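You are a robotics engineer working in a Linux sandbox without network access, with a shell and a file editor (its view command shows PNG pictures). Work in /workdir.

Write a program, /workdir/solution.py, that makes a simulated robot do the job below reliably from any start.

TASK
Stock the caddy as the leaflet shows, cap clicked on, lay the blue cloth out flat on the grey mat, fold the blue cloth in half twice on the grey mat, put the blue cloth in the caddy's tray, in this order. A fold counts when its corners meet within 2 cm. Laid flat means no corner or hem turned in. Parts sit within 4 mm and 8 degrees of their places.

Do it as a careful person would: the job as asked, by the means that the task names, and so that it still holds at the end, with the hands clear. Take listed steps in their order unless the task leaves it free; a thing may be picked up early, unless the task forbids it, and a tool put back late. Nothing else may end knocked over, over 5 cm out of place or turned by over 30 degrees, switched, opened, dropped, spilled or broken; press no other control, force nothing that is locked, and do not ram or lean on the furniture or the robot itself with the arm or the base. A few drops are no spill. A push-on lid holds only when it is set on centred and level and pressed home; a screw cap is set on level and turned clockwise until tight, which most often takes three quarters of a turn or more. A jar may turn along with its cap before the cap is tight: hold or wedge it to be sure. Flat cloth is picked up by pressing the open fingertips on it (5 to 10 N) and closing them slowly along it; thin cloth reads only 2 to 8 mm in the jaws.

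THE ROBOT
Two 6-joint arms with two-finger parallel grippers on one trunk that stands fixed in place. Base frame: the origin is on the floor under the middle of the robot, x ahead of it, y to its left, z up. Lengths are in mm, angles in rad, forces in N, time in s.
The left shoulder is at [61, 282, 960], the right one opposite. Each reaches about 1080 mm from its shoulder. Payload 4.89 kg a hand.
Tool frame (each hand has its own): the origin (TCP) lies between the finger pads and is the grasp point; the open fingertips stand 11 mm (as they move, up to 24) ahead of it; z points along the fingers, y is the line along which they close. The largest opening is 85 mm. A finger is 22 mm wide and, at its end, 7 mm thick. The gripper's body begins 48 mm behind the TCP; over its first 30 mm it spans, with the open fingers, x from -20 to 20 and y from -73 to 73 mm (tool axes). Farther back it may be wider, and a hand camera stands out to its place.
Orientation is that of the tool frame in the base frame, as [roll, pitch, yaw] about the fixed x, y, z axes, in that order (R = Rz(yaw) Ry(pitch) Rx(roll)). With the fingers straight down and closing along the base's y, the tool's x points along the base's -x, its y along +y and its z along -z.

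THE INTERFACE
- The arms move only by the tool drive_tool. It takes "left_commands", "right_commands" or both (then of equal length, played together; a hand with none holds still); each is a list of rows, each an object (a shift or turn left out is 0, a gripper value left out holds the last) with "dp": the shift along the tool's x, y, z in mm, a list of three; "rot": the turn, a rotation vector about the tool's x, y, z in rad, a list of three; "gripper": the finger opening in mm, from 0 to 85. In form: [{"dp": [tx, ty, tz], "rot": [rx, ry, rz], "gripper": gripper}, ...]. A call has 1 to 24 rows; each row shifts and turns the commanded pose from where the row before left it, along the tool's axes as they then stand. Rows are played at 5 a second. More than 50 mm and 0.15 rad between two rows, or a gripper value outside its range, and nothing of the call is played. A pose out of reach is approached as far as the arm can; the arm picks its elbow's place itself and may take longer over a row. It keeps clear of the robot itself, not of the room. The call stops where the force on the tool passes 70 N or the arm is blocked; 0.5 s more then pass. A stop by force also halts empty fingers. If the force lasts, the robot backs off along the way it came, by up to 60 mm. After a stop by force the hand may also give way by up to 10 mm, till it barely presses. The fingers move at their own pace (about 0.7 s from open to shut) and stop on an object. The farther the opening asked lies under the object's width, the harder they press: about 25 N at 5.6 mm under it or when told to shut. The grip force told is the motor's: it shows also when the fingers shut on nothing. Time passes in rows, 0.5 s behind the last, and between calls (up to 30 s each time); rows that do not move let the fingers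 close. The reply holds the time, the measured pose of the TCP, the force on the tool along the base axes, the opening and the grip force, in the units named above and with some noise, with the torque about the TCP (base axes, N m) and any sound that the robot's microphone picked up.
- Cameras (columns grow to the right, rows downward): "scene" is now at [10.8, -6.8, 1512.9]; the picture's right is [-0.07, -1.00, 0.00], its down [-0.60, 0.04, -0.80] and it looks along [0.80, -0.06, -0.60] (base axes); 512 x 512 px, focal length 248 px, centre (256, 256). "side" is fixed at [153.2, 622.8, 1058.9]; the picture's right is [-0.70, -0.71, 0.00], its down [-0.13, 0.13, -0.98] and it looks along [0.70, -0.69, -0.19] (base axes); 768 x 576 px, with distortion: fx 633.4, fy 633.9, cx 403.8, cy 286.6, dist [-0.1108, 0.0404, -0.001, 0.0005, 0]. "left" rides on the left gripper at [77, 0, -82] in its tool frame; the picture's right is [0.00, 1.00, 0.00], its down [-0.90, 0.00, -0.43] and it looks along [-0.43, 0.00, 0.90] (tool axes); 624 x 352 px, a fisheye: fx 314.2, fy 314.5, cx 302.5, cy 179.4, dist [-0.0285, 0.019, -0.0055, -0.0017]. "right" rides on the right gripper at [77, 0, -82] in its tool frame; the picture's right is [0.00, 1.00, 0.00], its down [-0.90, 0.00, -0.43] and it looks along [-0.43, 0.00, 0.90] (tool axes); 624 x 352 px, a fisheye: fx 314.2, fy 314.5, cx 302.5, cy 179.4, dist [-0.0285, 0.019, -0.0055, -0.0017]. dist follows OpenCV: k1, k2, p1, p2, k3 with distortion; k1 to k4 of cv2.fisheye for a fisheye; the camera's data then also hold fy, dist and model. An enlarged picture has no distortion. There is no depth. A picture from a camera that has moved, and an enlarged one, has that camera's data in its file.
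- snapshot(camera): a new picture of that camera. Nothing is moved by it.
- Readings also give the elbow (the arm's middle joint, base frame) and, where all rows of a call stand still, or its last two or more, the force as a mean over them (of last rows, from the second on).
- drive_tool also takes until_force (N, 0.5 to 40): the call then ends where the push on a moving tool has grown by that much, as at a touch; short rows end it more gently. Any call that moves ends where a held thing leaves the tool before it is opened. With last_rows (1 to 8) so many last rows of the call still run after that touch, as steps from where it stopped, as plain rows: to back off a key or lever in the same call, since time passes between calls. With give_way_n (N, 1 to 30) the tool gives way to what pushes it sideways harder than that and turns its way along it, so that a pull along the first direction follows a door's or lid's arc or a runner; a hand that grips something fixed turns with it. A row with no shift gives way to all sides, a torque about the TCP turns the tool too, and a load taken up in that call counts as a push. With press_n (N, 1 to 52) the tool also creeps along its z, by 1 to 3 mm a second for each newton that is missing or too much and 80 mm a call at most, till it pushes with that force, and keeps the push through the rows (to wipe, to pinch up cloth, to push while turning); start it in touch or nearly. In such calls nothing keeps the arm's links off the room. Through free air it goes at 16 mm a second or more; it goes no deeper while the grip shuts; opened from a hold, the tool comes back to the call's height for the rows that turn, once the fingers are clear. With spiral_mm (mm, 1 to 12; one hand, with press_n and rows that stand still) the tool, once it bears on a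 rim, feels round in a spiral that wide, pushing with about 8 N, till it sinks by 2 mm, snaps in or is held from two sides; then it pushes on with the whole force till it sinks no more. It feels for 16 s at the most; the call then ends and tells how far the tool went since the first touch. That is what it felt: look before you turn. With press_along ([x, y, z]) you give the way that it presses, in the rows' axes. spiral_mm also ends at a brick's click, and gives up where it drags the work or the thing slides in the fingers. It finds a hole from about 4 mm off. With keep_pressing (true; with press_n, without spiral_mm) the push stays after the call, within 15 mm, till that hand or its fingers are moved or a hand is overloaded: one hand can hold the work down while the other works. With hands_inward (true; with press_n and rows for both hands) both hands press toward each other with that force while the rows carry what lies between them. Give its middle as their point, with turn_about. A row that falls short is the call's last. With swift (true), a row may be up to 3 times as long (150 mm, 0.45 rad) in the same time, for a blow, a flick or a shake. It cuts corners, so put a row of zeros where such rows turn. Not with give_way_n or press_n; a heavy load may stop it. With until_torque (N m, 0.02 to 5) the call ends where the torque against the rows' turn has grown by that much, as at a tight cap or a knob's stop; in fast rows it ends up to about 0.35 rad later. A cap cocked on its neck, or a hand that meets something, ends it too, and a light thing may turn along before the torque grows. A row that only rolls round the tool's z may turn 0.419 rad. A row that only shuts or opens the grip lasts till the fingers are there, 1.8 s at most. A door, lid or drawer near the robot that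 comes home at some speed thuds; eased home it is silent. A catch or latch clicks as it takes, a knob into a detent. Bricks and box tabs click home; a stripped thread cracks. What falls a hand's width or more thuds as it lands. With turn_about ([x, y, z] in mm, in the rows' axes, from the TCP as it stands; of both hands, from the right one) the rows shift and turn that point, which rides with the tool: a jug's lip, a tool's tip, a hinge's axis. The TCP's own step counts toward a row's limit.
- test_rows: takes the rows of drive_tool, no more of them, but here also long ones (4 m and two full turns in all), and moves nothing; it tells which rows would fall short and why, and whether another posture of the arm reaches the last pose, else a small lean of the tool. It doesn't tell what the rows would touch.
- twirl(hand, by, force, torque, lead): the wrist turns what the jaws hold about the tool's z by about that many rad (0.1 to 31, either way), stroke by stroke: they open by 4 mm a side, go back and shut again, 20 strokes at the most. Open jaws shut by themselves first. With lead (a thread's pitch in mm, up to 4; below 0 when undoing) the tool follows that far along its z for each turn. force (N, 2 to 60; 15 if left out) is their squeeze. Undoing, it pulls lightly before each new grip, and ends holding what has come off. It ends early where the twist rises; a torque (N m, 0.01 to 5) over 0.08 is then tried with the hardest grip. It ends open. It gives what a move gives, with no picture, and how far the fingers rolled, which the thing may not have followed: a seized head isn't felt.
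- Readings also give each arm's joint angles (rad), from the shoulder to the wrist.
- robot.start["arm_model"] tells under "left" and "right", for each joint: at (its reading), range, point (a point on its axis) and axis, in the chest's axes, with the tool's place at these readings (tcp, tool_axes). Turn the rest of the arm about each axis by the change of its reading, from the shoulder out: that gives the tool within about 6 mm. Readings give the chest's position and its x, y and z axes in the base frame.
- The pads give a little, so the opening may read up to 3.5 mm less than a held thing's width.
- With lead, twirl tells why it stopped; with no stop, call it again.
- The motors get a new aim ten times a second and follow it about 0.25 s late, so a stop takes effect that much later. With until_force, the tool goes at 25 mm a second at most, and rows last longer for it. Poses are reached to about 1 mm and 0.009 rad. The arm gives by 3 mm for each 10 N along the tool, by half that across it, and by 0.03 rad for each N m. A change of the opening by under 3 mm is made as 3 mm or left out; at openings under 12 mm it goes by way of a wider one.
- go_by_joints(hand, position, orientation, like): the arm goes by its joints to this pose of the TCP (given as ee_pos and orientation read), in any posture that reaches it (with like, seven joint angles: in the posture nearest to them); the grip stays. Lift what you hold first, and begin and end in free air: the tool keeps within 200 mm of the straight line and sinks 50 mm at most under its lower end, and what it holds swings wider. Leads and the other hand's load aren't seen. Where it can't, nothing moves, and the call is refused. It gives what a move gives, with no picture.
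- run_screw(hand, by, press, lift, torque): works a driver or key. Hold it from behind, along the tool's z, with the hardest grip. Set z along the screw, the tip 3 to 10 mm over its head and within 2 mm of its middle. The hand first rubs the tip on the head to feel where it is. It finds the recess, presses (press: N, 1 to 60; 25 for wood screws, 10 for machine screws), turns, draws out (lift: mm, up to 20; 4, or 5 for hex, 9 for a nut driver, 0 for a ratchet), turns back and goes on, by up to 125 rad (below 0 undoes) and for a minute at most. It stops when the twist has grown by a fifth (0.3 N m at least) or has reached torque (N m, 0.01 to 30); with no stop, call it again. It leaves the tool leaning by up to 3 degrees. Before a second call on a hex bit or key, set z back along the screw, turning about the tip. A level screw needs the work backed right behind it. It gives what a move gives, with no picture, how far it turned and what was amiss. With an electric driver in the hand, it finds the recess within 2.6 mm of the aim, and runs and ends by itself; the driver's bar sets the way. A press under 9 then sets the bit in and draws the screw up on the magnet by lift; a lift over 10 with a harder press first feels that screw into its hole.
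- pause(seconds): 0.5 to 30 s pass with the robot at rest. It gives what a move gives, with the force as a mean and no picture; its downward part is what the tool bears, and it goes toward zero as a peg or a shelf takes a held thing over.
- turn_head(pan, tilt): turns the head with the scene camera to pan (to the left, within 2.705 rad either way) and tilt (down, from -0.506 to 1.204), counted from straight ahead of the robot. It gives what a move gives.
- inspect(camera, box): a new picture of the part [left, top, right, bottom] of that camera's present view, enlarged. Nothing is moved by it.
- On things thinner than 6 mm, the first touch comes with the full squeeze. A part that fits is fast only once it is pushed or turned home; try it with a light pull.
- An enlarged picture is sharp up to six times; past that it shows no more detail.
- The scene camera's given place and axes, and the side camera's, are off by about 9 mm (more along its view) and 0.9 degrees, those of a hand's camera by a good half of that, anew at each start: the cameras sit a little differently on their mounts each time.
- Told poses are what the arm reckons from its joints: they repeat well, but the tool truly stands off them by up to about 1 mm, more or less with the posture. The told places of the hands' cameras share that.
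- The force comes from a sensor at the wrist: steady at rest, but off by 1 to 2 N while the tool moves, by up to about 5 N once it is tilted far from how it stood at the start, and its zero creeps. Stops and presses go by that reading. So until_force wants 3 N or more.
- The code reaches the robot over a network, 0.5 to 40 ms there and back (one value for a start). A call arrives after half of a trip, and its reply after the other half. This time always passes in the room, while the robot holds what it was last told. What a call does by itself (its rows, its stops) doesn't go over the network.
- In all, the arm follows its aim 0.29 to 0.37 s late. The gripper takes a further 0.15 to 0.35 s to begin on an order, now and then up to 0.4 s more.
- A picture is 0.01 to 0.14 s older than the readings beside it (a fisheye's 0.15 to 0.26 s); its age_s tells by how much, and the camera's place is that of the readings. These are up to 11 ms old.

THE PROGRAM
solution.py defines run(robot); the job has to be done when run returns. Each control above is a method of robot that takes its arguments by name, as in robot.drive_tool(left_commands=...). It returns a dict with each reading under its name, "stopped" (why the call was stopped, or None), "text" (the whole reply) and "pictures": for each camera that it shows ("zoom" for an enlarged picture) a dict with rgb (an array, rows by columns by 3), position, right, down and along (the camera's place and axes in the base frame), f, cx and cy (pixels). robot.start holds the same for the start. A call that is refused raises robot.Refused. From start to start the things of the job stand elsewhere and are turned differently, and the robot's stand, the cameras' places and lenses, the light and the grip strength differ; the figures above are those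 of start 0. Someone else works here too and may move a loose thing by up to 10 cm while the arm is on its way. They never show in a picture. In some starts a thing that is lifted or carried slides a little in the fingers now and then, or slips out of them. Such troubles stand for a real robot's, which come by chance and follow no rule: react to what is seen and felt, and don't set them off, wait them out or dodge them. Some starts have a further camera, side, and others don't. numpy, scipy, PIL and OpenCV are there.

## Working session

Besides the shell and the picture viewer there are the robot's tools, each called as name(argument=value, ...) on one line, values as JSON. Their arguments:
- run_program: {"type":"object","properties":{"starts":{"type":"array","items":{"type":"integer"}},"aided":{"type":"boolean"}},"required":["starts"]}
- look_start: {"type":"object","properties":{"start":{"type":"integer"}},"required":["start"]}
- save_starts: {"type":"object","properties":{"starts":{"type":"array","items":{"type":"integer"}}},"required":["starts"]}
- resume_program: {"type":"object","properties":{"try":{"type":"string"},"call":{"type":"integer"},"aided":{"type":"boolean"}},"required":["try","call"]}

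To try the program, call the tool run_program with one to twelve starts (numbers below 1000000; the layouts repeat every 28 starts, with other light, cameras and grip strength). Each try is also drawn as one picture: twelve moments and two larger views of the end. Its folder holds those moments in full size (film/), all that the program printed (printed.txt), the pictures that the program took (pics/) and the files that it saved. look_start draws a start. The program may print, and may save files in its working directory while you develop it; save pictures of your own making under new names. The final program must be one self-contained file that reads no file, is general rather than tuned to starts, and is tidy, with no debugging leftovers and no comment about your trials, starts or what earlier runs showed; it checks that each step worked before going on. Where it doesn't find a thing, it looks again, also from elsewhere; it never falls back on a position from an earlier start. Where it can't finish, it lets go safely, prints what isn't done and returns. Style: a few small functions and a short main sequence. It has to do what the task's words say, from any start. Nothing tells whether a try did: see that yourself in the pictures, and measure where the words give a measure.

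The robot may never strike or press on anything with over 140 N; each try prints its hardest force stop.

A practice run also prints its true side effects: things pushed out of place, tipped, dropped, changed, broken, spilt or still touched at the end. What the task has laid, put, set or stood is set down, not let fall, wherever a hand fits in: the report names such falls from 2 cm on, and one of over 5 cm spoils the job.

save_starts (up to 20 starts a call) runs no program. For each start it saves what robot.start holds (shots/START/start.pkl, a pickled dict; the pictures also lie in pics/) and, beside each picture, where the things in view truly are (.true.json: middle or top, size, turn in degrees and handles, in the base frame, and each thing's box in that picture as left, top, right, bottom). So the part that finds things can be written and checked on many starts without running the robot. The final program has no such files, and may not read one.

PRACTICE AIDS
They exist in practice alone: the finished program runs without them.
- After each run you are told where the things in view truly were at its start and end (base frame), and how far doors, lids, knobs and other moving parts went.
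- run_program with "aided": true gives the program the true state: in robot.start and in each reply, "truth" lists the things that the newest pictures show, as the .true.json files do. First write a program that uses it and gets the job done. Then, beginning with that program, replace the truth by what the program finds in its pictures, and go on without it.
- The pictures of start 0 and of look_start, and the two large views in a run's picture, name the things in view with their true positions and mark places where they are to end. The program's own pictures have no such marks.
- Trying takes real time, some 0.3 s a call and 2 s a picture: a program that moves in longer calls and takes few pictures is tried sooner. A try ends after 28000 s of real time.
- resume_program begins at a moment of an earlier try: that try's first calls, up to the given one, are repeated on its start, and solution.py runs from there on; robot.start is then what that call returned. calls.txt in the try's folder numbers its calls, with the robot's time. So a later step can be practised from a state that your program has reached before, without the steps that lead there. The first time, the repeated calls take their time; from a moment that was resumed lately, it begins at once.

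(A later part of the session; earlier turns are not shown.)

View /tmp/a.png

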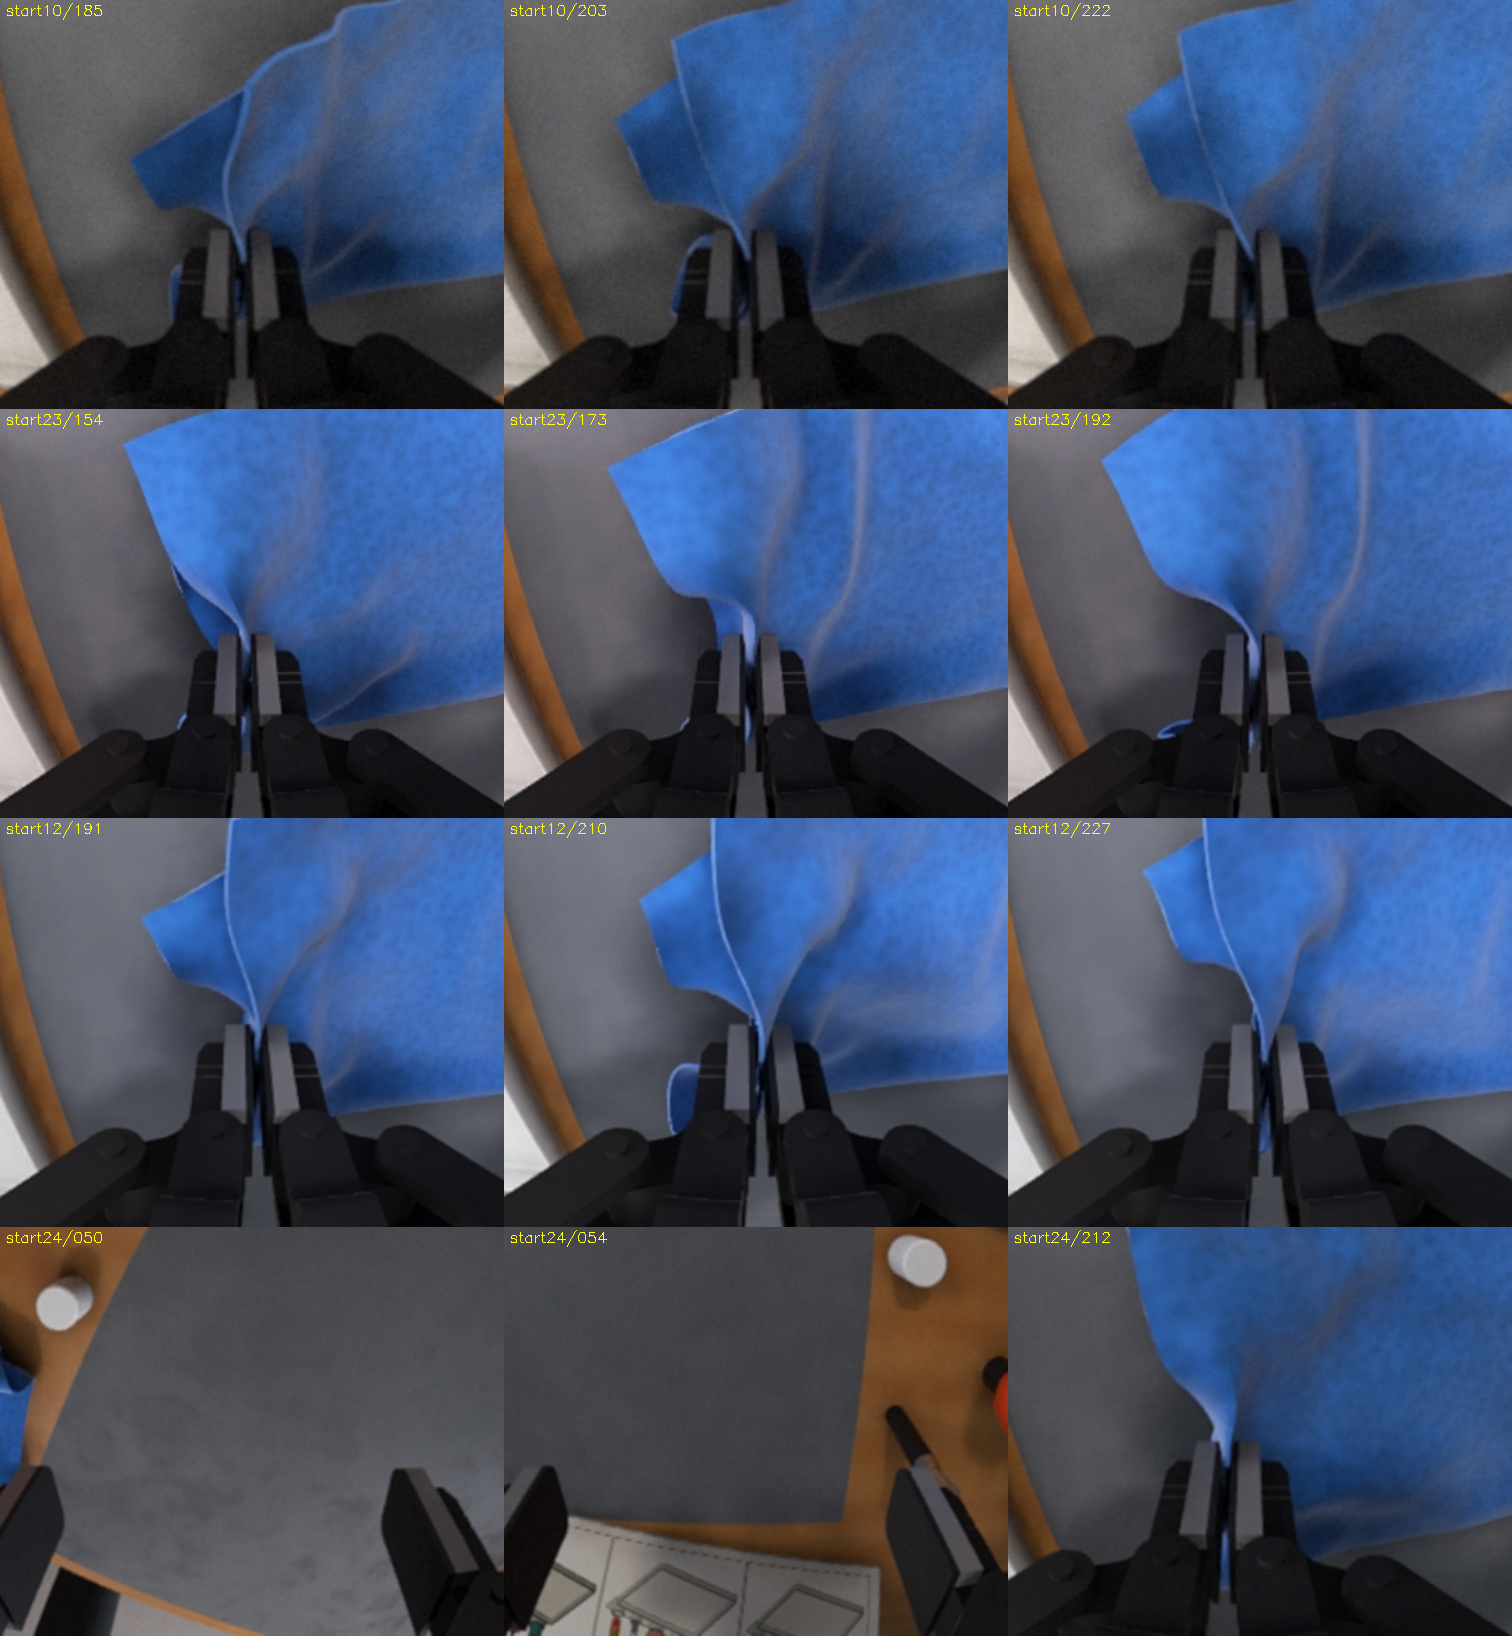

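```bash
cd /workdir && wc -l src/* && cat src/75_cloth.py
```

```text
   10 src/00_head.py
  106 src/10_geometry.py
  148 src/20_rig.py
   96 src/30_calib.py
  169 src/40_parts.py
   60 src/45_caddy.py
  174 src/50_room.py
  294 src/60_stock.py
   92 src/70_seecloth.py
  151 src/75_cloth.py
  143 src/78_flat.py
  108 src/80_fold.py
 1551 total
# ---------------------------------------------------------------- handling the cloth

# A pinch is a point for the fingertips, a yaw and a sway (the level direction and angle by which the fingers
# are swung). The cloth's ridge between the jaws runs along heading(yaw).
Pinch = namedtuple("Pinch", "p yaw sway", defaults=[0 * UP])
OUTWARD = {hand: -SIDE[hand] * np.pi / 2 for hand in HANDS}     # yaws of hands side by side, with their cameras apart
LAYER = 1.05                                                    # the cloth's thickness


def tips_at(pinch, opening=0, lean=0.0, sway=0 * UP):
    R = turn(np.cross(pinch.sway + sway, UP)) @ facing_down(pinch.yaw, lean)
    return Pose(pinch.p + UP * (abs(R[2, :2]) @ [11, opening / 2 + 7]) - tip_ahead(opening) * R[:, 2], R)


def pinch_pose(room, hand, pinch, opening=30):
    """The hand's pose with its fingertips on the table at a pinch; None if that is out of reach or hemmed in."""
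    for lean in (0, 0.1, -0.1, 0.2, -0.2, 0.3, -0.3):
        pose = tips_at(pinch._replace(p=at_height(pinch.p, room.level_at(pinch.p))), opening, lean)
        if slack(hand, raised(pose, 70)) > 3:
            return pose if abs(pinch.yaw) < 2.65 and clearance(pose, opening, room.balls() + room.walls) > 3 else None
    return None


def carrying_pose(hand, pinch):
    """The hand's pose with its fingertips at a pinch in the air, leaning outward as far as the reach needs."""
    outward = unit(at_height(pinch.p - [60, 420 * SIDE[hand], 0], 0))
    poses = [tips_at(pinch, sway=lean * outward) for lean in np.arange(0, 1.0, 0.05)]
    return next((pose for pose in poses if slack(hand, pose) > 8), poses[-1])


def tip_of(rig, hand):
    pose = rig.pose(hand)
    return pose.p + tip_ahead(0) * pose.R[:, 2]


def span_of(rig):
    return np.linalg.norm((tip_of(rig, "left") - tip_of(rig, "right"))[:2])


def abreast(middle, angle, span):
    """Pinches for both hands, a span apart on a line turned from the y axis by an angle, their ridges along it."""
    return {hand: Pinch(middle + SIDE[hand] * span / 2 * heading(angle + np.pi / 2), OUTWARD[hand] + angle) for hand in HANDS}


def turned(rig, pinches, middle, swing=0.0, sway=1.0):
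    """Pinches as far apart as the hands now are, round a new middle, turned by an angle and with part of their sway."""
    R, half = turn(UP * swing), at_height(tip_of(rig, "left") - tip_of(rig, "right"), 0) / 2
    return {hand: Pinch(middle + SIDE[hand] * R @ half, pinch.yaw + swing, sway * R @ pinch.sway) for hand, pinch in pinches.items()}


def shift_row(rig, hand, shift, **more):
    return {"dp": (rig.pose(hand).R.T @ shift).tolist(), **more}


def lift(rig, hands, height, step=20):
    """Takes hands straight up, as far as they reach."""
    poses = {hand: raised(rig.pose(hand), height) for hand in hands}
    for hand, pose in poses.items():
        if slack(hand, pose) < 8:
            poses[hand] = carrying_pose(hand, Pinch(tip_of(rig, hand) + UP * height, yaw_of(pose.R)))
    return rig.follow(poses, step=step)


def hover(rig, room, pinches):
    """Brings the hands over their pinches; returns what each hand's camera sees round its pinch, or None."""
    poses = {hand: pinch_pose(room, hand, pinch) for hand, pinch in pinches.items()}
    if None in poses.values():
        return None
    ways = {hand: rig.over(hand, raised(pose, 70), room.level + HOVER) for hand, pose in poses.items()}
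    rig.follow(*({hand: way[min(k, len(way) - 1)] for hand, way in ways.items()} for k in range(3)), grip=70, step=48)
    rig.drive({hand: [{}] for hand in pinches})
    return {hand: rig.look(hand, at=grid(pinch.p, 55, 55)) for hand, pinch in pinches.items()}


def touch_down(rig, room, pinches, opening, force):
    """Sets the fingertips on the cloth at pinches; tells whether they got there."""
    poses = {hand: pinch_pose(room, hand, pinch, opening) for hand, pinch in pinches.items()}
    return (None not in poses.values()
            and rig.follow({hand: raised(pose, 45) for hand, pose in poses.items()}, grip=opening, exact=True)
            and rig.follow({hand: raised(pose, 6) for hand, pose in poses.items()}, step=12)
            and rig.drive({hand: [{}] * 9 for hand in poses}, press_n=force))


def holds_cloth(rig, *hands):
    return all(1.0 < rig.width(hand) < 16 for hand in hands) and "left the tool" not in str(rig.reading["stopped"])


def pinch_up(rig, room, pinches):
    """Presses both hands' open fingertips on the cloth and closes them slowly, a second time where a hand has
    missed; tells whether both hold it. The hands draw together by as much as they gather between them."""
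    hands, line = HANDS, unit(at_height(pinches["left"].p - pinches["right"].p, 0))
    for opening in (30, 36):
        if not touch_down(rig, room, {hand: pinches[hand] for hand in hands}, opening, 7):
            return False
        steps = range(opening - 6, -1, -6)
        closer = {hand: -3 * SIDE[hand] * abs(rig.pose(hand).R[:, 1] @ line) * line for hand in hands}
        rig.drive({hand: [shift_row(rig, hand, closer[hand], gripper=float(g)) for g in steps] + [{"gripper": 0}] for hand in hands}, press_n=7)
        rig.drive({hand: [{}] * 6 for hand in hands}, press_n=2)
        trace("pinch", {hand: (rig.width(hand), rig.squeeze(hand)) for hand in hands})
        firm = 0.93 * max(map(rig.squeeze, HANDS))
        hands = [hand for hand in hands if not holds_cloth(rig, hand) or rig.width(hand) < 1.8 and rig.squeeze(hand) < firm]
        if not hands:
            return True
    return holds_cloth(rig, *HANDS)


def sweep(rig, *stops, step=20, **options):
    """Moves the pinching hands through stops, each a pinch for each hand; tells whether they still hold the cloth."""
    there = rig.follow(*({hand: carrying_pose(hand, pinch) for hand, pinch in stop.items()} for stop in stops),
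                       step=step, **options)
    return there and holds_cloth(rig, *stops[0])


def laying_way(room, end, travel, length, brush=None):
    """The way of a held edge that wipes the hanging hem back, lays the cloth down and drags it on till over an end.
    The hem is wiped over the table's edge, or else brushed along the top for a given way."""
    if brush is None:
        back = next(back for back in range(0, 900, 4) if within(room.table, end - travel * back) < -40)
        wipe = (back, length + 15), (back, length - 35)
    else:
        wipe = (length + brush, length + 10), (length, length - 16)
    return [at_height(end - travel * back, room.level + height) for back, height in (*wipe, (30, 36), (0, 26), (0, 6))]


def lift_off(rig, room, hands):
    lift(rig, hands, 45, step=15)
    lift(rig, hands, max(5, room.level + HOVER - min(rig.pose(hand).p[2] for hand in hands)), step=30)


def release(rig, room, drags):
    """Opens hands pressed on the cloth, which smooths out their pinches, drags each by its shift and takes them up."""
    rig.drive({hand: [{}] * 7 for hand in drags}, press_n=5)
    rig.drive({hand: [shift_row(rig, hand, drag / 9, gripper=opening) for opening in (10, 14, 18, 22, 26, 30, 34, 34, 34)] + [{}] * 2
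               for hand, drag in drags.items()}, press_n=5)
    lift_off(rig, room, list(drags))


def give_up(rig, room, hands):
    """Lets down on the mat whatever of the cloth the hands still hold."""
    holders = [hand for hand in hands if 1.0 < rig.width(hand) < 16]
    trace("pinch", "give up", holders)
    if holders and max(tip_of(rig, hand)[2] for hand in holders) > room.level + 60:
        rest(rig, *(hand for hand in hands if hand not in holders))
        room.cloth = placed(room.mat, (-30, 30, 0))
        way = laying_way(room, room.cloth - [0, 110, 0], -heading(np.pi / 2), 300, 0)
        offsets = {hand: at_height(tip_of(rig, hand) - np.mean([tip_of(rig, h) for h in holders], 0), 0) for hand in holders}
        sweep(rig, *({hand: Pinch(p + offsets[hand], yaw_of(rig.pose(hand).R), 0.4 * heading(OUTWARD[hand])) for hand in holders}
                     for p in way))
    if holders:
        release(rig, room, dict.fromkeys(holders, 0 * UP))
    lift_off(rig, room, [hand for hand in hands if rig.pose(hand).p[2] < room.level + HOVER - 10] or hands)
```

```bash
cd /workdir && cat src/78_flat.py src/80_fold.py
```

```text
# ---------------------------------------------------------------- laying the cloth flat

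def shift_of(view, corner):
    """How far a corner of the cloth lies from where it was seen, by a close view; None if it is no longer there."""
    outline = cloth_outline(view, corner.p, 60)
    if outline is None:
        return None
    near = outline[np.linalg.norm(outline - corner.p, axis=1) < 25]
    depth = (near - corner.p) @ corner.inward
    trace("corner", corner.p[:2], len(near) and near[np.argmin(depth)] - corner.p)
    if not len(near) or depth.min() < -20:
        return None
    return near[depth < depth.min() + 1].mean(0) - corner.p


def pinch_corners(rig, room, corners, pinches):
    """Pinches the cloth with both hands, if a close look shows that the corners next to them have not moved."""
    views = hover(rig, room, pinches)
    shifts = {hand: views and shift_of(views[hand], corner) for hand, corner in corners.items()}
    if any(shift is None for shift in shifts.values()):
        return False
    return pinch_up(rig, room, {hand: pinch._replace(p=pinch.p + np.clip(shifts.get(hand, 0), -4, 4)) for hand, pinch in pinches.items()})


def hem_grips(outline, reach=130):
    """The outline's tips, the likeliest true corner first, each with a point further along its edge."""
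    hull, middle = cv2.convexHull(outline[:, :2].astype(np.float32)), outline.mean(0)
    grips = []
    for tip in corners_of(outline, 2.6):
        for way in (1, -1):
            ring = np.roll(outline, -tip.index, 0)[::way]
            k = np.argmax(np.linalg.norm(ring - tip.p, axis=1) > reach)
            if 8 < k < len(ring) - 9:
                inward = np.cross(UP, way * unit(ring[k + 8] - ring[k - 8]))
                fault = 40 * tip.angle - np.linalg.norm(tip.p - middle) + np.mean([within(hull, p) for p in ring[:k + 8]])
                grips.append((fault, tip, ring[k] + 12 * inward, way))
    return [grip[1:] for grip in sorted(grips, key=lambda grip: grip[0])]


def stretch(rig, most):
    """Draws the hands apart till the cloth is taut between them."""
    way = unit(tip_of(rig, "left") - tip_of(rig, "right")) * (most - span_of(rig)) / 2
    rig.follow({hand: Pose(rig.pose(hand).p + SIDE[hand] * way, rig.pose(hand).R) for hand in HANDS}, step=1.8, until_force=3)
    trace("stretch", span_of(rig), most)


def draw_out(rig, pinches, swing, stops, sway):
    """Lifts the pinched cloth, turns it by an angle, stretches it and lays it down along stops, the hands
    keeping a part of their sway; tells whether they still hold it."""
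    if not lift(rig, HANDS, 170):
        return False
    start, end = at_height(tip_of(rig, "left") + tip_of(rig, "right"), 2 * stops[0][2]) / 2, stops[0]
    way = [turned(rig, pinches, start + t * (end - start) + 25 * UP, t * swing, 1 + t * (sway - 1)) for t in (0.25, 0.5, 0.75, 1)]
    if not sweep(rig, *way):
        return False
    stretch(rig, CLOTH_SIDE - 45)
    return sweep(rig, *(turned(rig, way[-1], p) for p in stops))


def open_out(rig, room, outline):
    """Lifts the cloth by a corner and by one of its hems, so that the other hem hangs free, and lays it down with
    that hem to one side. Returns where the corner was laid, or None."""
    for tip, edge, way in hem_grips(outline):
        corner = tip.p + 30 * tip.inward
        left, right = sorted((corner, edge), key=lambda p: -p[1])
        hand, angle = "left" if corner is left else "right", angle_of(left - right) - np.pi / 2
        yaws = {h: np.clip(OUTWARD[h] + angle, -2.6, 2.6) for h in HANDS}
        pinches = {h: Pinch(p, yaws[h], 0.4 * heading(yaws[h])) for h, p in zip(HANDS, (left, right))}
        if all(pinch_pose(room, *item) for item in pinches.items()) and \
                all(np.linalg.norm(tip.p - p) > 45 for p in room.tried):
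            break
    else:
        room.tried = []
        return None
    room.tried.append(tip.p)
    if pinch_corners(rig, room, {hand: tip}, pinches):
        final, away = room.mat.angle - SIDE[hand] * 0.12, way * SIDE[hand] < 0
        travel = heading(final) * (1 if away else -1)
        room.cloth = placed(room.mat, (-40, 30, 0))
        stops = laying_way(room, room.cloth + 125 * travel, travel, CLOTH_SIDE - 20, None if away else 50)
        if draw_out(rig, pinches, final - angle, stops, 1):
            room.tried, laid = [], at_height(tip_of(rig, hand), room.level)
            release(rig, room, dict.fromkeys(HANDS, 8 * travel))
            return laid - 30 * turn(UP * (final - angle)) @ tip.inward
    return give_up(rig, room, HANDS)


def corner_pinches(hem):
    """Pinches along the middle lines of a hem's corners; where one hand stands behind the other, they lean apart."""
    stagger = abs(unit(hem["left"].p - hem["right"].p)[0])
    return {hand: Pinch(corner.p + V["inset"] * corner.inward, wrap(angle_of(corner.inward), np.pi),
                        -0.35 * stagger * np.sign(SIDE[hand] * corner.inward[1]) * corner.inward) for hand, corner in hem.items()}


def spread(rig, room, hem):
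    """Lifts the cloth by the corners of a hem and draws it over the table's edge onto the mat, that hem leading."""
    pinches = corner_pinches(hem)
    if pinch_corners(rig, room, hem, pinches):
        travel, swing = heading(room.mat.angle), wrap(room.mat.angle + np.pi / 2 - angle_of(hem["left"].p - hem["right"].p))
        outward = {hand: room.mat.angle + SIDE[hand] * np.pi / 4 for hand in HANDS}
        pinches = {hand: pinch._replace(yaw=pinch.yaw + wrap(outward[hand] - swing - pinch.yaw, np.pi)) for hand, pinch in pinches.items()}
        room.cloth = placed(room.mat, (-38, 25, 0))
        stops = laying_way(room, room.cloth + travel * (CLOTH_SIDE / 2 - 32), travel, CLOTH_SIDE - 35)
        if draw_out(rig, pinches, swing, stops, 0):
            return release(rig, room, {hand: V["drag"] * heading(angle) for hand, angle in outward.items()})
    give_up(rig, room, HANDS)


def on_mat(room, points, margin=3):
    return abs((points - room.mat.centre) @ turn(UP * room.mat.angle))[:, :2].max() < MAT_SIDE / 2 - margin


def open_hems(outline, quad, strays):
    """The hems of a cloth that lies open, the one with the neatest corners first; of equal ones, a side hem."""
    corners = []
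    for p in quad:
        inward = unit(quad.mean(0) - p)
        depth = (outline - p) @ inward
        corners.append(Corner(outline[depth < depth.min() + 1].mean(0), inward, np.pi / 2, np.argmin(depth)))
    faults = np.maximum(strays, 5) + np.roll(np.maximum(strays, 5), -1) + 3 * unit(np.roll(quad, -1, 0) - quad)[:, 1]
    return [{"right": corners[k], "left": corners[(k + 1) % 4]} for k in np.argsort(faults)]


def within_reach(room, hem):
    return (unit(hem["left"].p - hem["right"].p)[1] > -0.35
            and all(pinch_pose(room, *item) for item in corner_pinches(hem).items()))


def lay_flat(rig, room):
    """Works on the cloth till it lies open and square on the mat, with no corner turned in; returns its corners."""
    laid = None
    for _ in range(V.get("rounds", 14)):
        outline = see_cloth(rig, room)
        quad, strays = quad_of(outline)
        area, sides = area_of(outline) / CLOTH_SIDE ** 2, sides_of(quad) / CLOTH_SIDE
        trace("state", area, sides_of(quad), strays)
        squared = abs(wrap(angle_of(quad[1] - quad[0]) - room.mat.angle, np.pi / 2)) < 0.3
        if area > 0.92 and sides.min() > 0.96 and squared and on_mat(room, quad) and strays.max() < 7 and _ >= V.get("least", 0):
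            return quad
        hems = open_hems(outline, quad, strays) if area > 0.8 else free_hems(outline, laid)
        hem = next((hem for hem in hems if within_reach(room, hem)), None)
        laid = spread(rig, room, hem) if hem else open_out(rig, room, outline)
    raise Trouble("the cloth doesn't lie flat")
# ---------------------------------------------------------------- folding the cloth

def middles_of(quad, direction):
    """The middles of a four-sided figure's sides, counterclockwise from the one farthest in a direction."""
    middles = (quad + np.roll(quad, -1, 0)) / 2
    return np.roll(middles, -np.argmax(middles @ heading(direction)), 0)


def slip_off(rig, room, hands, travel, lip):
    """Lets go of a crease: the jaws open ahead, and the rear finger brushes the pinched lip over."""
    shifts = [3 * travel, 6 * travel, 0 * UP, 0 * UP] + [lip / 3 * travel + dz * UP for dz in (0, 2, 6)]
    rig.drive({hand: [shift_row(rig, hand, shift, gripper=26 if k else 14) for k, shift in enumerate(shifts)] for hand in hands})
    lift_off(rig, room, hands)


def fold_once(rig, room, quad):
    """Lifts the middle line till the halves hang, and lays them down with the crease leading."""
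    _, left, _, right = middles_of(quad, room.mat.angle)
    pinches = abreast((left + right) / 2, angle_of(left - right) - np.pi / 2, np.linalg.norm(left - right) - 32)
    views = hover(rig, room, pinches)
    if views and still_there(views, quad) and pinch_up(rig, room, pinches):
        span, travel, length = span_of(rig), heading(room.mat.angle), CLOTH_SIDE / 2 - 15
        room.cloth = placed(room.mat, (-95, 10, 0))
        way = laying_way(room, room.cloth + travel * (length - CLOTH_SIDE / 4), travel, length)
        way[-1] += 6 * travel + 3 * UP
        if lift(rig, HANDS, length + 20, step=12) and sweep(rig, *(abreast(p, room.mat.angle, span) for p in way), step=12):
            return slip_off(rig, room, HANDS, travel, 15)
    give_up(rig, room, HANDS)


def still_there(views, quad):
    return True


def pinch_edge(rig, room, hand, edge, inward, layers):
    """Takes up all layers at an edge of the cloth: one finger holds them down while the other, tilted down to the
    mat, pushes the edge to it. Tells whether a look shows no layer left on the mat."""
    gather, opening = 29, 38
    for tilt in np.array([1.0, 1.25, 1.0]) * V["tilt"] * layers * LAYER / (gather + 7):
        pinch = Pinch(edge + (gather - opening / 2) * inward, wrap(angle_of(inward) - np.pi / 2, np.pi), tilt * inward)
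        if not (hover(rig, room, {hand: pinch}) and touch_down(rig, room, {hand: pinch}, opening, V["press"])):
            break
        rows = [row for g in np.linspace(opening, 0, 8)[1:-1]
                for row in ({"gripper": float(g)}, shift_row(rig, hand, inward * opening / 14))]
        rig.drive({hand: rows}, press_n=V["press"])
        rig.drive({hand: [{"gripper": 0}] + [{}] * 5}, press_n=2)
        held = rig.pose(hand)
        rig.move(hand, raised(held, 35), step=10, exact=True)
        bare = edge + grid(0 * UP, (3, 12), 1.5) @ turn(UP * angle_of(inward)).T + 7 * inward
        left = np.mean(painted("blue", rig.look(hand).sample(bare)) > 0.5)
        trace("pinch", "edge", tilt, rig.width(hand), rig.squeeze(hand), left)
        if holds_cloth(rig, hand) and left < 0.5:
            return True
        rig.move(hand, raised(held, 2), step=10)
        release(rig, room, {hand: -14 * inward})
    return False


def fold_again(rig, room, quad):
    """Takes the strip by the middle of its right end and turns that half over like a page."""
    start, _, end, _ = middles_of(quad, room.mat.angle - np.pi / 2)
    travel = unit(end - start)
    if pinch_edge(rig, room, "left", start, travel, 2):
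        start, end = start + 27 * travel, end - 25 * travel
        room.cloth = end - travel * 50
        arc = [Pinch(start + t * (end - start) + UP * (100 * np.sin(np.pi * t) + 7 * t), angle_of(travel) - np.pi / 2, -0.5 * t * travel)
               for t in np.linspace(0.2, 1, 9)]
        if sweep(rig, *({"left": pinch} for pinch in arc), step=13):
            rig.grip(["left"], 16)
            there = rig.pose("left")
            rig.move("left", *(Pose(there.p + ahead * travel + up * UP, there.R) for ahead, up in ((25, 10), (40, 50))), step=8)
            return lift_off(rig, room, ["left"])
    give_up(rig, room, ["left"])


def folded_to(rig, room, length, width):
    """The cloth's corners if it lies on the mat as a neat rectangle of this size, else None."""
    outline = see_cloth(rig, room)
    quad, strays = quad_of(outline)
    sides = np.sort(sides_of(quad))
    trace("gaps", area_of(outline) / length / width, sides_of(quad), strays)
    neat = abs(sides - [width, width, length, length]).max() < 24 and strays.max() < 20
    return quad if neat and on_mat(room, quad) else None


def fold_cloth(rig, room):
    """Lays the cloth flat and folds it twice; after a bad fold it begins again. Returns the packet's corners."""
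    for _ in range(2):
        fold_once(rig, room, lay_flat(rig, room))
        quad = folded_to(rig, room, CLOTH_SIDE, CLOTH_SIDE / 2)
        if quad is not None:
            fold_again(rig, room, quad)
            quad = folded_to(rig, room, CLOTH_SIDE / 2, CLOTH_SIDE / 2)
        if quad is not None:
            return quad
    raise Trouble("the cloth is not folded")


def put_in_tray(rig, room, quad):
    """Draws the packet by its crease over the tray's wall, so that its loose hems always trail."""
    edge, _, back, _ = middles_of(quad, room.mat.angle - np.pi / 2)
    if pinch_edge(rig, room, "right", edge, unit(back - edge), 4):
        way = [Pinch(placed(room.caddy, (-5, y, z)), room.caddy.angle) for y, z in ((170, 55), (60, 60), (-20, 40), (-52, FLOOR + 9))]
        if sweep(rig, *({"right": pinch} for pinch in way), step=10):
            room.cloth = room.caddy.centre
            rig.look("scene", at=grid(room.cloth, 150, 150))
            return slip_off(rig, room, ["right"], heading(room.caddy.angle - np.pi / 2), 14)
    give_up(rig, room, ["right"])
```

```bash
cd /workdir && cat src/00_head.py src/10_geometry.py src/20_rig.py src/70_seecloth.py; cat /tmp/m4.py; cat dev/build.sh
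```

```text
import copy
from collections import namedtuple

import cv2
import numpy as np
from scipy import ndimage
from scipy.optimize import least_squares
from scipy.spatial.transform import Rotation

MAT_SIDE = 400.0
# ---------------------------------------------------------------- geometry

UP = np.array([0.0, 0.0, 1.0])
Pose = namedtuple("Pose", "p R")
Place = namedtuple("Place", "centre angle")     # a point on the table and a heading


def unit(v):
    v = np.asarray(v, float)
    return v / np.linalg.norm(v, axis=-1, keepdims=True)


def heading(angle):
    return np.array([np.cos(angle), np.sin(angle), 0.0])


def angle_of(v):
    return float(np.arctan2(v[1], v[0]))


def wrap(angle, period=2 * np.pi):
    return (angle + period / 2) % period - period / 2


def turn(vector):
    return Rotation.from_rotvec(vector).as_matrix()


def at_height(p, z):
    return np.array([p[0], p[1], z], float)


def placed(place, local):
    """Points given in a place's own frame, in the base frame."""
    return place.centre + np.asarray(local, float) @ turn(UP * place.angle).T


def facing_down(yaw, lean=0.0):
    """Tool axes with the fingers down. At yaw 0 they close along y and the camera looks ahead;
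    lean swings the fingers about their closing line, away from the camera."""
    return turn(UP * yaw) @ turn([0, np.pi - lean, 0])


def tipped(R, angle, toward):
    """Tool axes R with the fingers swung toward a level direction."""
    return turn(angle * np.cross(toward, UP)) @ R


def grid(centre, half, step):
    """Level points round a centre; rows run along x, columns along y."""
    dx, dy = np.meshgrid(*(np.arange(-h, h + step / 2, step) for h in np.broadcast_to(half, 2)), indexing="ij")
    return centre + np.stack([dx, dy, 0 * dx], -1)


# ---------------------------------------------------------------- pictures

class View:
    """A picture and its camera, corrected by `mount` (shift and turn in the camera's own axes) and colour gains."""

    def __init__(self, data, mount, gains=1.0):
        self.data = data
        self.rgb = (np.asarray(data["rgb"]) * gains).astype(np.float32)
        self.told = Rotation.from_matrix(np.column_stack([data[k] for k in ("right", "down", "along")])).as_matrix()
        self.seat(mount)

    def seat(self, mount):
        self.position = np.asarray(self.data["position"], float) + self.told @ mount[:3]
        self.axes = self.told @ turn(mount[3:])

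    def project(self, points):
        d = self.data
        x, y, z = np.moveaxis((np.asarray(points) - self.position) @ self.axes, -1, 0)
        if d.get("model") == "fisheye":
            r = np.hypot(x, y) + 1e-9
            a = np.minimum(np.arctan2(r, z), 1.6)
            scale = a * np.polyval([*d["dist"][::-1], 1.0], a * a) / r
        else:
            scale = 1 / np.maximum(z, 1e-3)
        return np.stack([d["cx"] + d["f"] * scale * x, d["cy"] + d.get("fy", d["f"]) * scale * y], -1) - 0.5

    def sample(self, points, image=None):
        """The picture's values at points in space; NaN outside it."""
        image = self.rgb if image is None else image
        uv = np.clip(self.project(points), -9, 9999).astype(np.float32)
        count = uv.size // 2
        flat = np.resize(uv.reshape(-1, 2), (-(-count // 1024), 1024, 2))
        values = cv2.remap(image, flat, None, cv2.INTER_LINEAR, borderValue=(np.nan,) * 4)
        return values.reshape(-1, *image.shape[2:])[:count].reshape(uv.shape[:-1] + image.shape[2:])

    def onto(self, points, z):
        """Where the sight lines through points meet the level z."""
        rays = np.asarray(points) - self.position
        return self.position + rays * ((z - self.position[2]) / rays[..., 2])[..., None]

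    def pixel_size(self, points):
        return np.linalg.norm(np.asarray(points) - self.position, axis=-1) / self.data["f"]


def largest(mask):
    count, labels, stats, _ = cv2.connectedComponentsWithStats(mask.astype(np.uint8), connectivity=4)
    return labels == 1 + np.argmax(stats[1:, cv2.CC_STAT_AREA]) if count > 1 else np.zeros_like(mask, bool)


def opened(mask, size):
    disc = cv2.getStructuringElement(cv2.MORPH_ELLIPSE, (size, size))
    return cv2.morphologyEx(mask.astype(np.uint8), cv2.MORPH_OPEN, disc) > 0
# ---------------------------------------------------------------- the robot

HANDS = ("left", "right")
SIDE = {"left": 1.0, "right": -1.0}


class Trouble(Exception):
    """A step has failed for good."""


def tip_ahead(opening):
    """How far the fingertips stand ahead of the TCP."""
    return 11 + 13 * (1 - (opening / 85.0) ** 2.6)


def yaw_of(R):
    return wrap(angle_of(R[:, 1]) - np.pi / 2)


def raised(pose, dz):
    return Pose(pose.p + UP * dz, pose.R)


def between(a, b, t):
    """A pose on the way from a to b; the wrist never turns through its half-turn stop."""
    yaw_a, yaw_b = yaw_of(a.R), yaw_of(b.R)
    A, B = turn(-UP * yaw_a) @ a.R, turn(-UP * yaw_b) @ b.R
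    swing = Rotation.from_matrix(A.T @ B).as_rotvec()
    return Pose(a.p + t * (b.p - a.p), turn(UP * (yaw_a + t * (yaw_b - yaw_a))) @ A @ turn(t * swing))


def row_between(a, b):
    return {"dp": (a.R.T @ (b.p - a.p)).tolist(), "rot": Rotation.from_matrix(a.R.T @ b.R).as_rotvec().tolist()}


def slack(hand, pose):
    """How much reach the arm has to spare at a pose, in mm."""
    fingers = pose.R[:, 2]
    wrist = pose.p - 242 * fingers - [60, 420 * SIDE[hand], 960]
    swing = angle_of(wrist) + SIDE[hand] * np.arcsin(min(1, 127 / np.hypot(*wrist[:2])))
    normal = heading(swing + np.pi / 2)
    joint = wrist - 100 * unit(np.cross(fingers, normal))
    return 803 - np.linalg.norm(joint - normal * (joint @ normal))


def rest_pose(hand):
    return Pose(np.array([600.0, 480 * SIDE[hand], 1100]), facing_down(0))


class Rig:
    """The robot, its latest readings and the seats of its cameras."""

    def __init__(self, robot):
        self.robot = robot
        self.reading = robot.start
        self.sounds = ""
        self.lenses = dict(robot.start["pictures"])
        self.seen_from = {hand: self.pose(hand) for hand in HANDS}
        self.mounts = {camera: np.zeros(6) for camera in ("scene", *HANDS)}
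        self.gains = dict.fromkeys(self.mounts, 1.0)

    def pose(self, hand):
        return Pose(np.array(self.reading[hand + "_ee_pos"], float),
                    Rotation.from_euler("xyz", self.reading[hand + "_orientation"]).as_matrix())

    def width(self, hand):
        return self.reading[hand + "_gripper_width"]

    def squeeze(self, hand):
        return self.reading[hand + "_grasp_force"]

    def heard_click(self):
        return any(word in self.sounds for word in ("snap", "click"))

    def drive(self, rows, **options):
        """Plays rows, given for each hand; tells whether they ran to their end."""
        count = len(next(iter(rows.values())))
        for k in range(0, count, 24):
            commands = {hand + "_commands": rows[hand][k:k + 24] for hand in rows}
            self.reading = self.robot.drive_tool(**commands, **options)
            self.sounds += str(self.reading.get("heard", ""))
            if self.reading["stopped"] or k + 24 < count and any("out of reach" in key for key in self.reading):
                return False
        return True

    def follow(self, *goals, step=40.0, grip=None, exact=False, **options):
        """Moves through goals, each a pose for one or both hands; tells whether the last was reached."""
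        now = {hand: self.pose(hand) for hand in goals[0]}
        rows = {hand: [] for hand in now}
        for goal in goals:
            count = 1
            for hand, pose in goal.items():
                angle = 20 * np.linalg.norm(row_between(now[hand], between(now[hand], pose, 0.05))["rot"])
                count = max(count, np.linalg.norm(pose.p - now[hand].p) / step, angle / 0.13)
            for hand, pose in goal.items():
                way = [between(now[hand], pose, t) for t in np.linspace(0, 1, int(np.ceil(count)) + 1)]
                rows[hand] += [row_between(a, b) for a, b in zip(way, way[1:])]
            now = goal
        for hand in rows:
            rows[hand] += [{}] * (3 if exact else 0)
            if grip is not None:
                rows[hand][0]["gripper"] = float(grip)
        if not self.drive(rows, **options):
            return False
        left = {hand: [row_between(self.pose(hand), pose), {}, {}] for hand, pose in now.items()}
        error = max(max(np.linalg.norm(row["dp"]), 100 * np.linalg.norm(row["rot"])) for row, _, _ in left.values())
        return error < 8 and (not exact or error < 0.5 or self.drive(left))

    def move(self, hand, *poses, **options):
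        return self.follow(*({hand: pose} for pose in poses), **options)

    def grip(self, hands, opening):
        return self.drive({hand: [{"gripper": float(opening)}, {}] for hand in hands})

    def over(self, hand, pose, level):
        """The way to a pose: up to a level, across, and down."""
        now = self.pose(hand)
        return [Pose(at_height(now.p, max(level, now.p[2])), now.R)][:int(now.p[2] < level - 5)] + \
               [Pose(at_height(pose.p, max(level, pose.p[2])), pose.R), pose][:1 + int(pose.p[2] < level - 5)]

    def turn_head(self, pan, tilt):
        self.reading = self.robot.turn_head(pan=float(pan), tilt=float(tilt))
        self.look("scene")

    def lens(self, camera):
        """The camera as it stands now, with its last picture."""
        data = dict(self.lenses[camera])
        if camera in HANDS:
            then, now = self.seen_from[camera], self.pose(camera)
            R = now.R @ then.R.T
            data.update({key: R @ data[key] for key in ("right", "down", "along")})
            data["position"] = now.p + R @ (np.asarray(data["position"]) - then.p)
        return View(data, self.mounts[camera], self.gains[camera])

    def look(self, camera, at=None):
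        """A new picture; enlarged on the points `at`, if they are given."""
        if at is None:
            data = self.lenses[camera] = self.robot.snapshot(camera=camera)["pictures"][camera]
            if camera in HANDS:
                self.seen_from[camera] = self.pose(camera)
        else:
            lens = self.lens(camera)
            uv = lens.project(np.reshape(at, (-1, 3)))
            size = np.array(lens.rgb.shape[1::-1])
            low = np.clip(uv.min(0), 0, size - 60)
            box = np.r_[low, np.clip(uv.max(0), low + 60, size)]
            data = self.robot.inspect(camera=camera, box=[int(v) for v in box])["pictures"]["zoom"]
        return View(data, self.mounts[camera], self.gains[camera])
# ---------------------------------------------------------------- seeing the cloth

CLOTH_SIDE = 295.0
Corner = namedtuple("Corner", "p inward angle index")


def cloth_outline(view, centre, reach):
    """The cloth's outline on the table, counterclockwise, as points 2 mm apart; None if it doesn't show."""
    points = grid(centre + UP * 2, reach, 1.0)
    mask = ~opened(~largest(opened(painted("blue", view.sample(points)) > 0.5, 3)), 7)
    if mask.sum() < 400:
        return None
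    ring = max(cv2.findContours(mask.astype(np.uint8), cv2.RETR_EXTERNAL, cv2.CHAIN_APPROX_NONE)[0], key=len)[:, 0]
    ring = ndimage.gaussian_filter1d(points[ring[:, 1], ring[:, 0]], 1.5, axis=0, mode="wrap") - UP * 2
    ring = ring[::1 if area_of(ring) > 0 else -1]
    run = np.r_[0, np.cumsum(np.linalg.norm(np.diff(ring, axis=0), axis=1))]
    return np.column_stack([np.interp(np.arange(0, run[-1], 2.0), run, values) for values in ring.T])


def area_of(outline):
    return np.cross(outline, np.roll(outline, -1, 0))[:, 2].sum() / 2


def corners_of(outline, widest=2.2, arm=14):
    """The places where an outline turns sharply outward."""
    before, after = (unit(np.roll(outline, k, 0) - outline + 1e-9) for k in (arm, -arm))
    angles = np.arctan2(np.cross(after, before)[:, 2], np.sum(after * before, 1)) % (2 * np.pi)
    sharp = (angles == ndimage.minimum_filter1d(angles, 2 * arm + 1, mode="wrap")) & (angles < widest)
    return [Corner(outline[i], unit(before[i] + after[i]), angles[i], i) for i in np.flatnonzero(sharp)]


def see_cloth(rig, room, hands=HANDS):
    """The cloth's whole outline, seen from the head with the free hands out of the way."""
    def look_at(centre):
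        rest(rig, *hands)
        outline = cloth_outline(rig.look("scene", at=grid(centre, 270, 270)), centre, 270)
        if outline is not None:
            room.cloth = at_height((outline.min(0) + outline.max(0)) / 2, room.level)
        return outline if outline is not None and abs(outline - centre).max() < 262 else None

    for _ in range(2):
        outline = look_at(room.cloth)
        if outline is not None:
            return outline
    for view, patch, reach in sightings(rig, room, room.cloth):
        outline = cloth_outline(view, patch, reach)
        if outline is not None:
            look_at(outline.mean(0))
            outline = look_at(room.cloth)
        if outline is not None:
            return outline
    raise Trouble("the cloth is not found")


def free_hems(outline, corner):
    """The whole hems that an outline shows next to a point, the likeliest first; each is a corner for either hand."""
    hems = []
    corners = corners_of(outline, 2.45) if corner is not None else []
    for a in corners:
        for b in corners:
            length, off = np.linalg.norm(b.p - a.p), min(np.linalg.norm(c.p - corner) for c in (a, b))
            if 0.75 < length / CLOTH_SIDE < 1.08 and off < 45:
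                between_them = np.roll(outline, -a.index, 0)[:(b.index - a.index) % len(outline)]
                bulge = np.cross(between_them - a.p, unit(b.p - a.p))[:, 2]
                fault = max(bulge.max(), -0.5 * bulge.min()) + 0.3 * abs(length - CLOTH_SIDE) + \
                    25 * (abs(a.angle - np.pi / 2) + abs(b.angle - np.pi / 2))
                trace("hem", a.p[:2], b.p[:2], length, a.angle, b.angle, bulge.min(), bulge.max(), fault)
                hems.append((fault, {"right": a, "left": b}))
    return [hem for fault, hem in sorted(hems, key=lambda hem: hem[0]) if fault < 75]


def quad_of(outline):
    """The four-sided figure that fits an outline: its corners, counterclockwise, and for each
    how far the outline strays from it there."""
    box = cv2.boxPoints(cv2.minAreaRect(outline[:, :2].astype(np.float32)))
    quad = np.array([at_height(p, outline[0, 2]) for p in box])
    quad = quad[::1 if area_of(quad) > 0 else -1]
    for _ in range(2):
        hems = unit(np.roll(quad, -1, 0) - quad)
        depth = np.cross(hems[:, None], outline - quad[:, None])[..., 2]
        nearest = np.argmin(depth, 0)
        lines = [cv2.fitLine(outline[nearest == k, :2].astype(np.float32), cv2.DIST_L1, 0, 0.01, 0.01)[:, 0]
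                 if np.sum(nearest == k) > 9 else np.r_[hems[k, :2], quad[k, :2]] for k in range(4)]
        for k, (a, b) in enumerate(zip(np.roll(lines, 1, 0), lines)):
            quad[k, :2] = a[2:] + a[:2] * np.linalg.lstsq(np.c_[a[:2], -b[:2]], b[2:] - a[2:], rcond=None)[0][0]
    distances = np.linalg.norm(outline - quad[:, None], axis=-1)
    strays = [max(distances[k].min(), abs(depth.min(0))[np.argmin(distances, 0) == k].max(initial=0)) for k in range(4)]
    return quad, np.array(strays)


def sides_of(quad):
    return np.linalg.norm(np.roll(quad, -1, 0) - quad, axis=1)
V = {"rounds": 6, "press": 11, "tilt": 1.0, "inset": 30, "drag": 20}
def cloth_job(rig, room):
    fold_once(rig, room, lay_flat(rig, room))
    quad = folded_to(rig, room, CLOTH_SIDE, CLOTH_SIDE / 2)
    if quad is None: return
    fold_again(rig, room, quad)
    quad = folded_to(rig, room, CLOTH_SIDE / 2, CLOTH_SIDE / 2)
    if quad is None: return
    put_in_tray(rig, room, quad)
    outline = see_cloth(rig, room); quad, strays = quad_of(outline)
    trace("tray", sides_of(quad), strays)
    print("done", rig.reading["time_s"])
def run(robot):
    rig = Rig(Spy(robot))
    k = int(round(abs(robot.start["left_ee_pos"][0]) * 10)) % 2
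    V.update(({"inset": 30, "drag": 20}, {"inset": 36, "drag": 26})[k])
    try:
        room = get_bearings(rig)
        trace("table", rig.mounts["scene"].round(5).tolist(), rig.mounts["left"].round(5).tolist(), rig.mounts["right"].round(5).tolist())
        trace("gains", {k: np.round(v, 3).tolist() for k, v in rig.gains.items()})
        trace("flat variant", V)
        survey_caddy(rig, room)
        room.cloth = room.mat.centre + [-50, 300, 0]
        cloth_job(rig, room)
    except Trouble as e:
        print("trouble", e)
#!/bin/bash
# usage: build.sh main.py
cd /workdir; : > solution.py
for f in src/*.py dev/spy.py "$@"; do cat $f >> solution.py; printf "\n\n" >> solution.py; done
python3 -c "import ast;ast.parse(open('solution.py').read())"; wc -l solution.py
```

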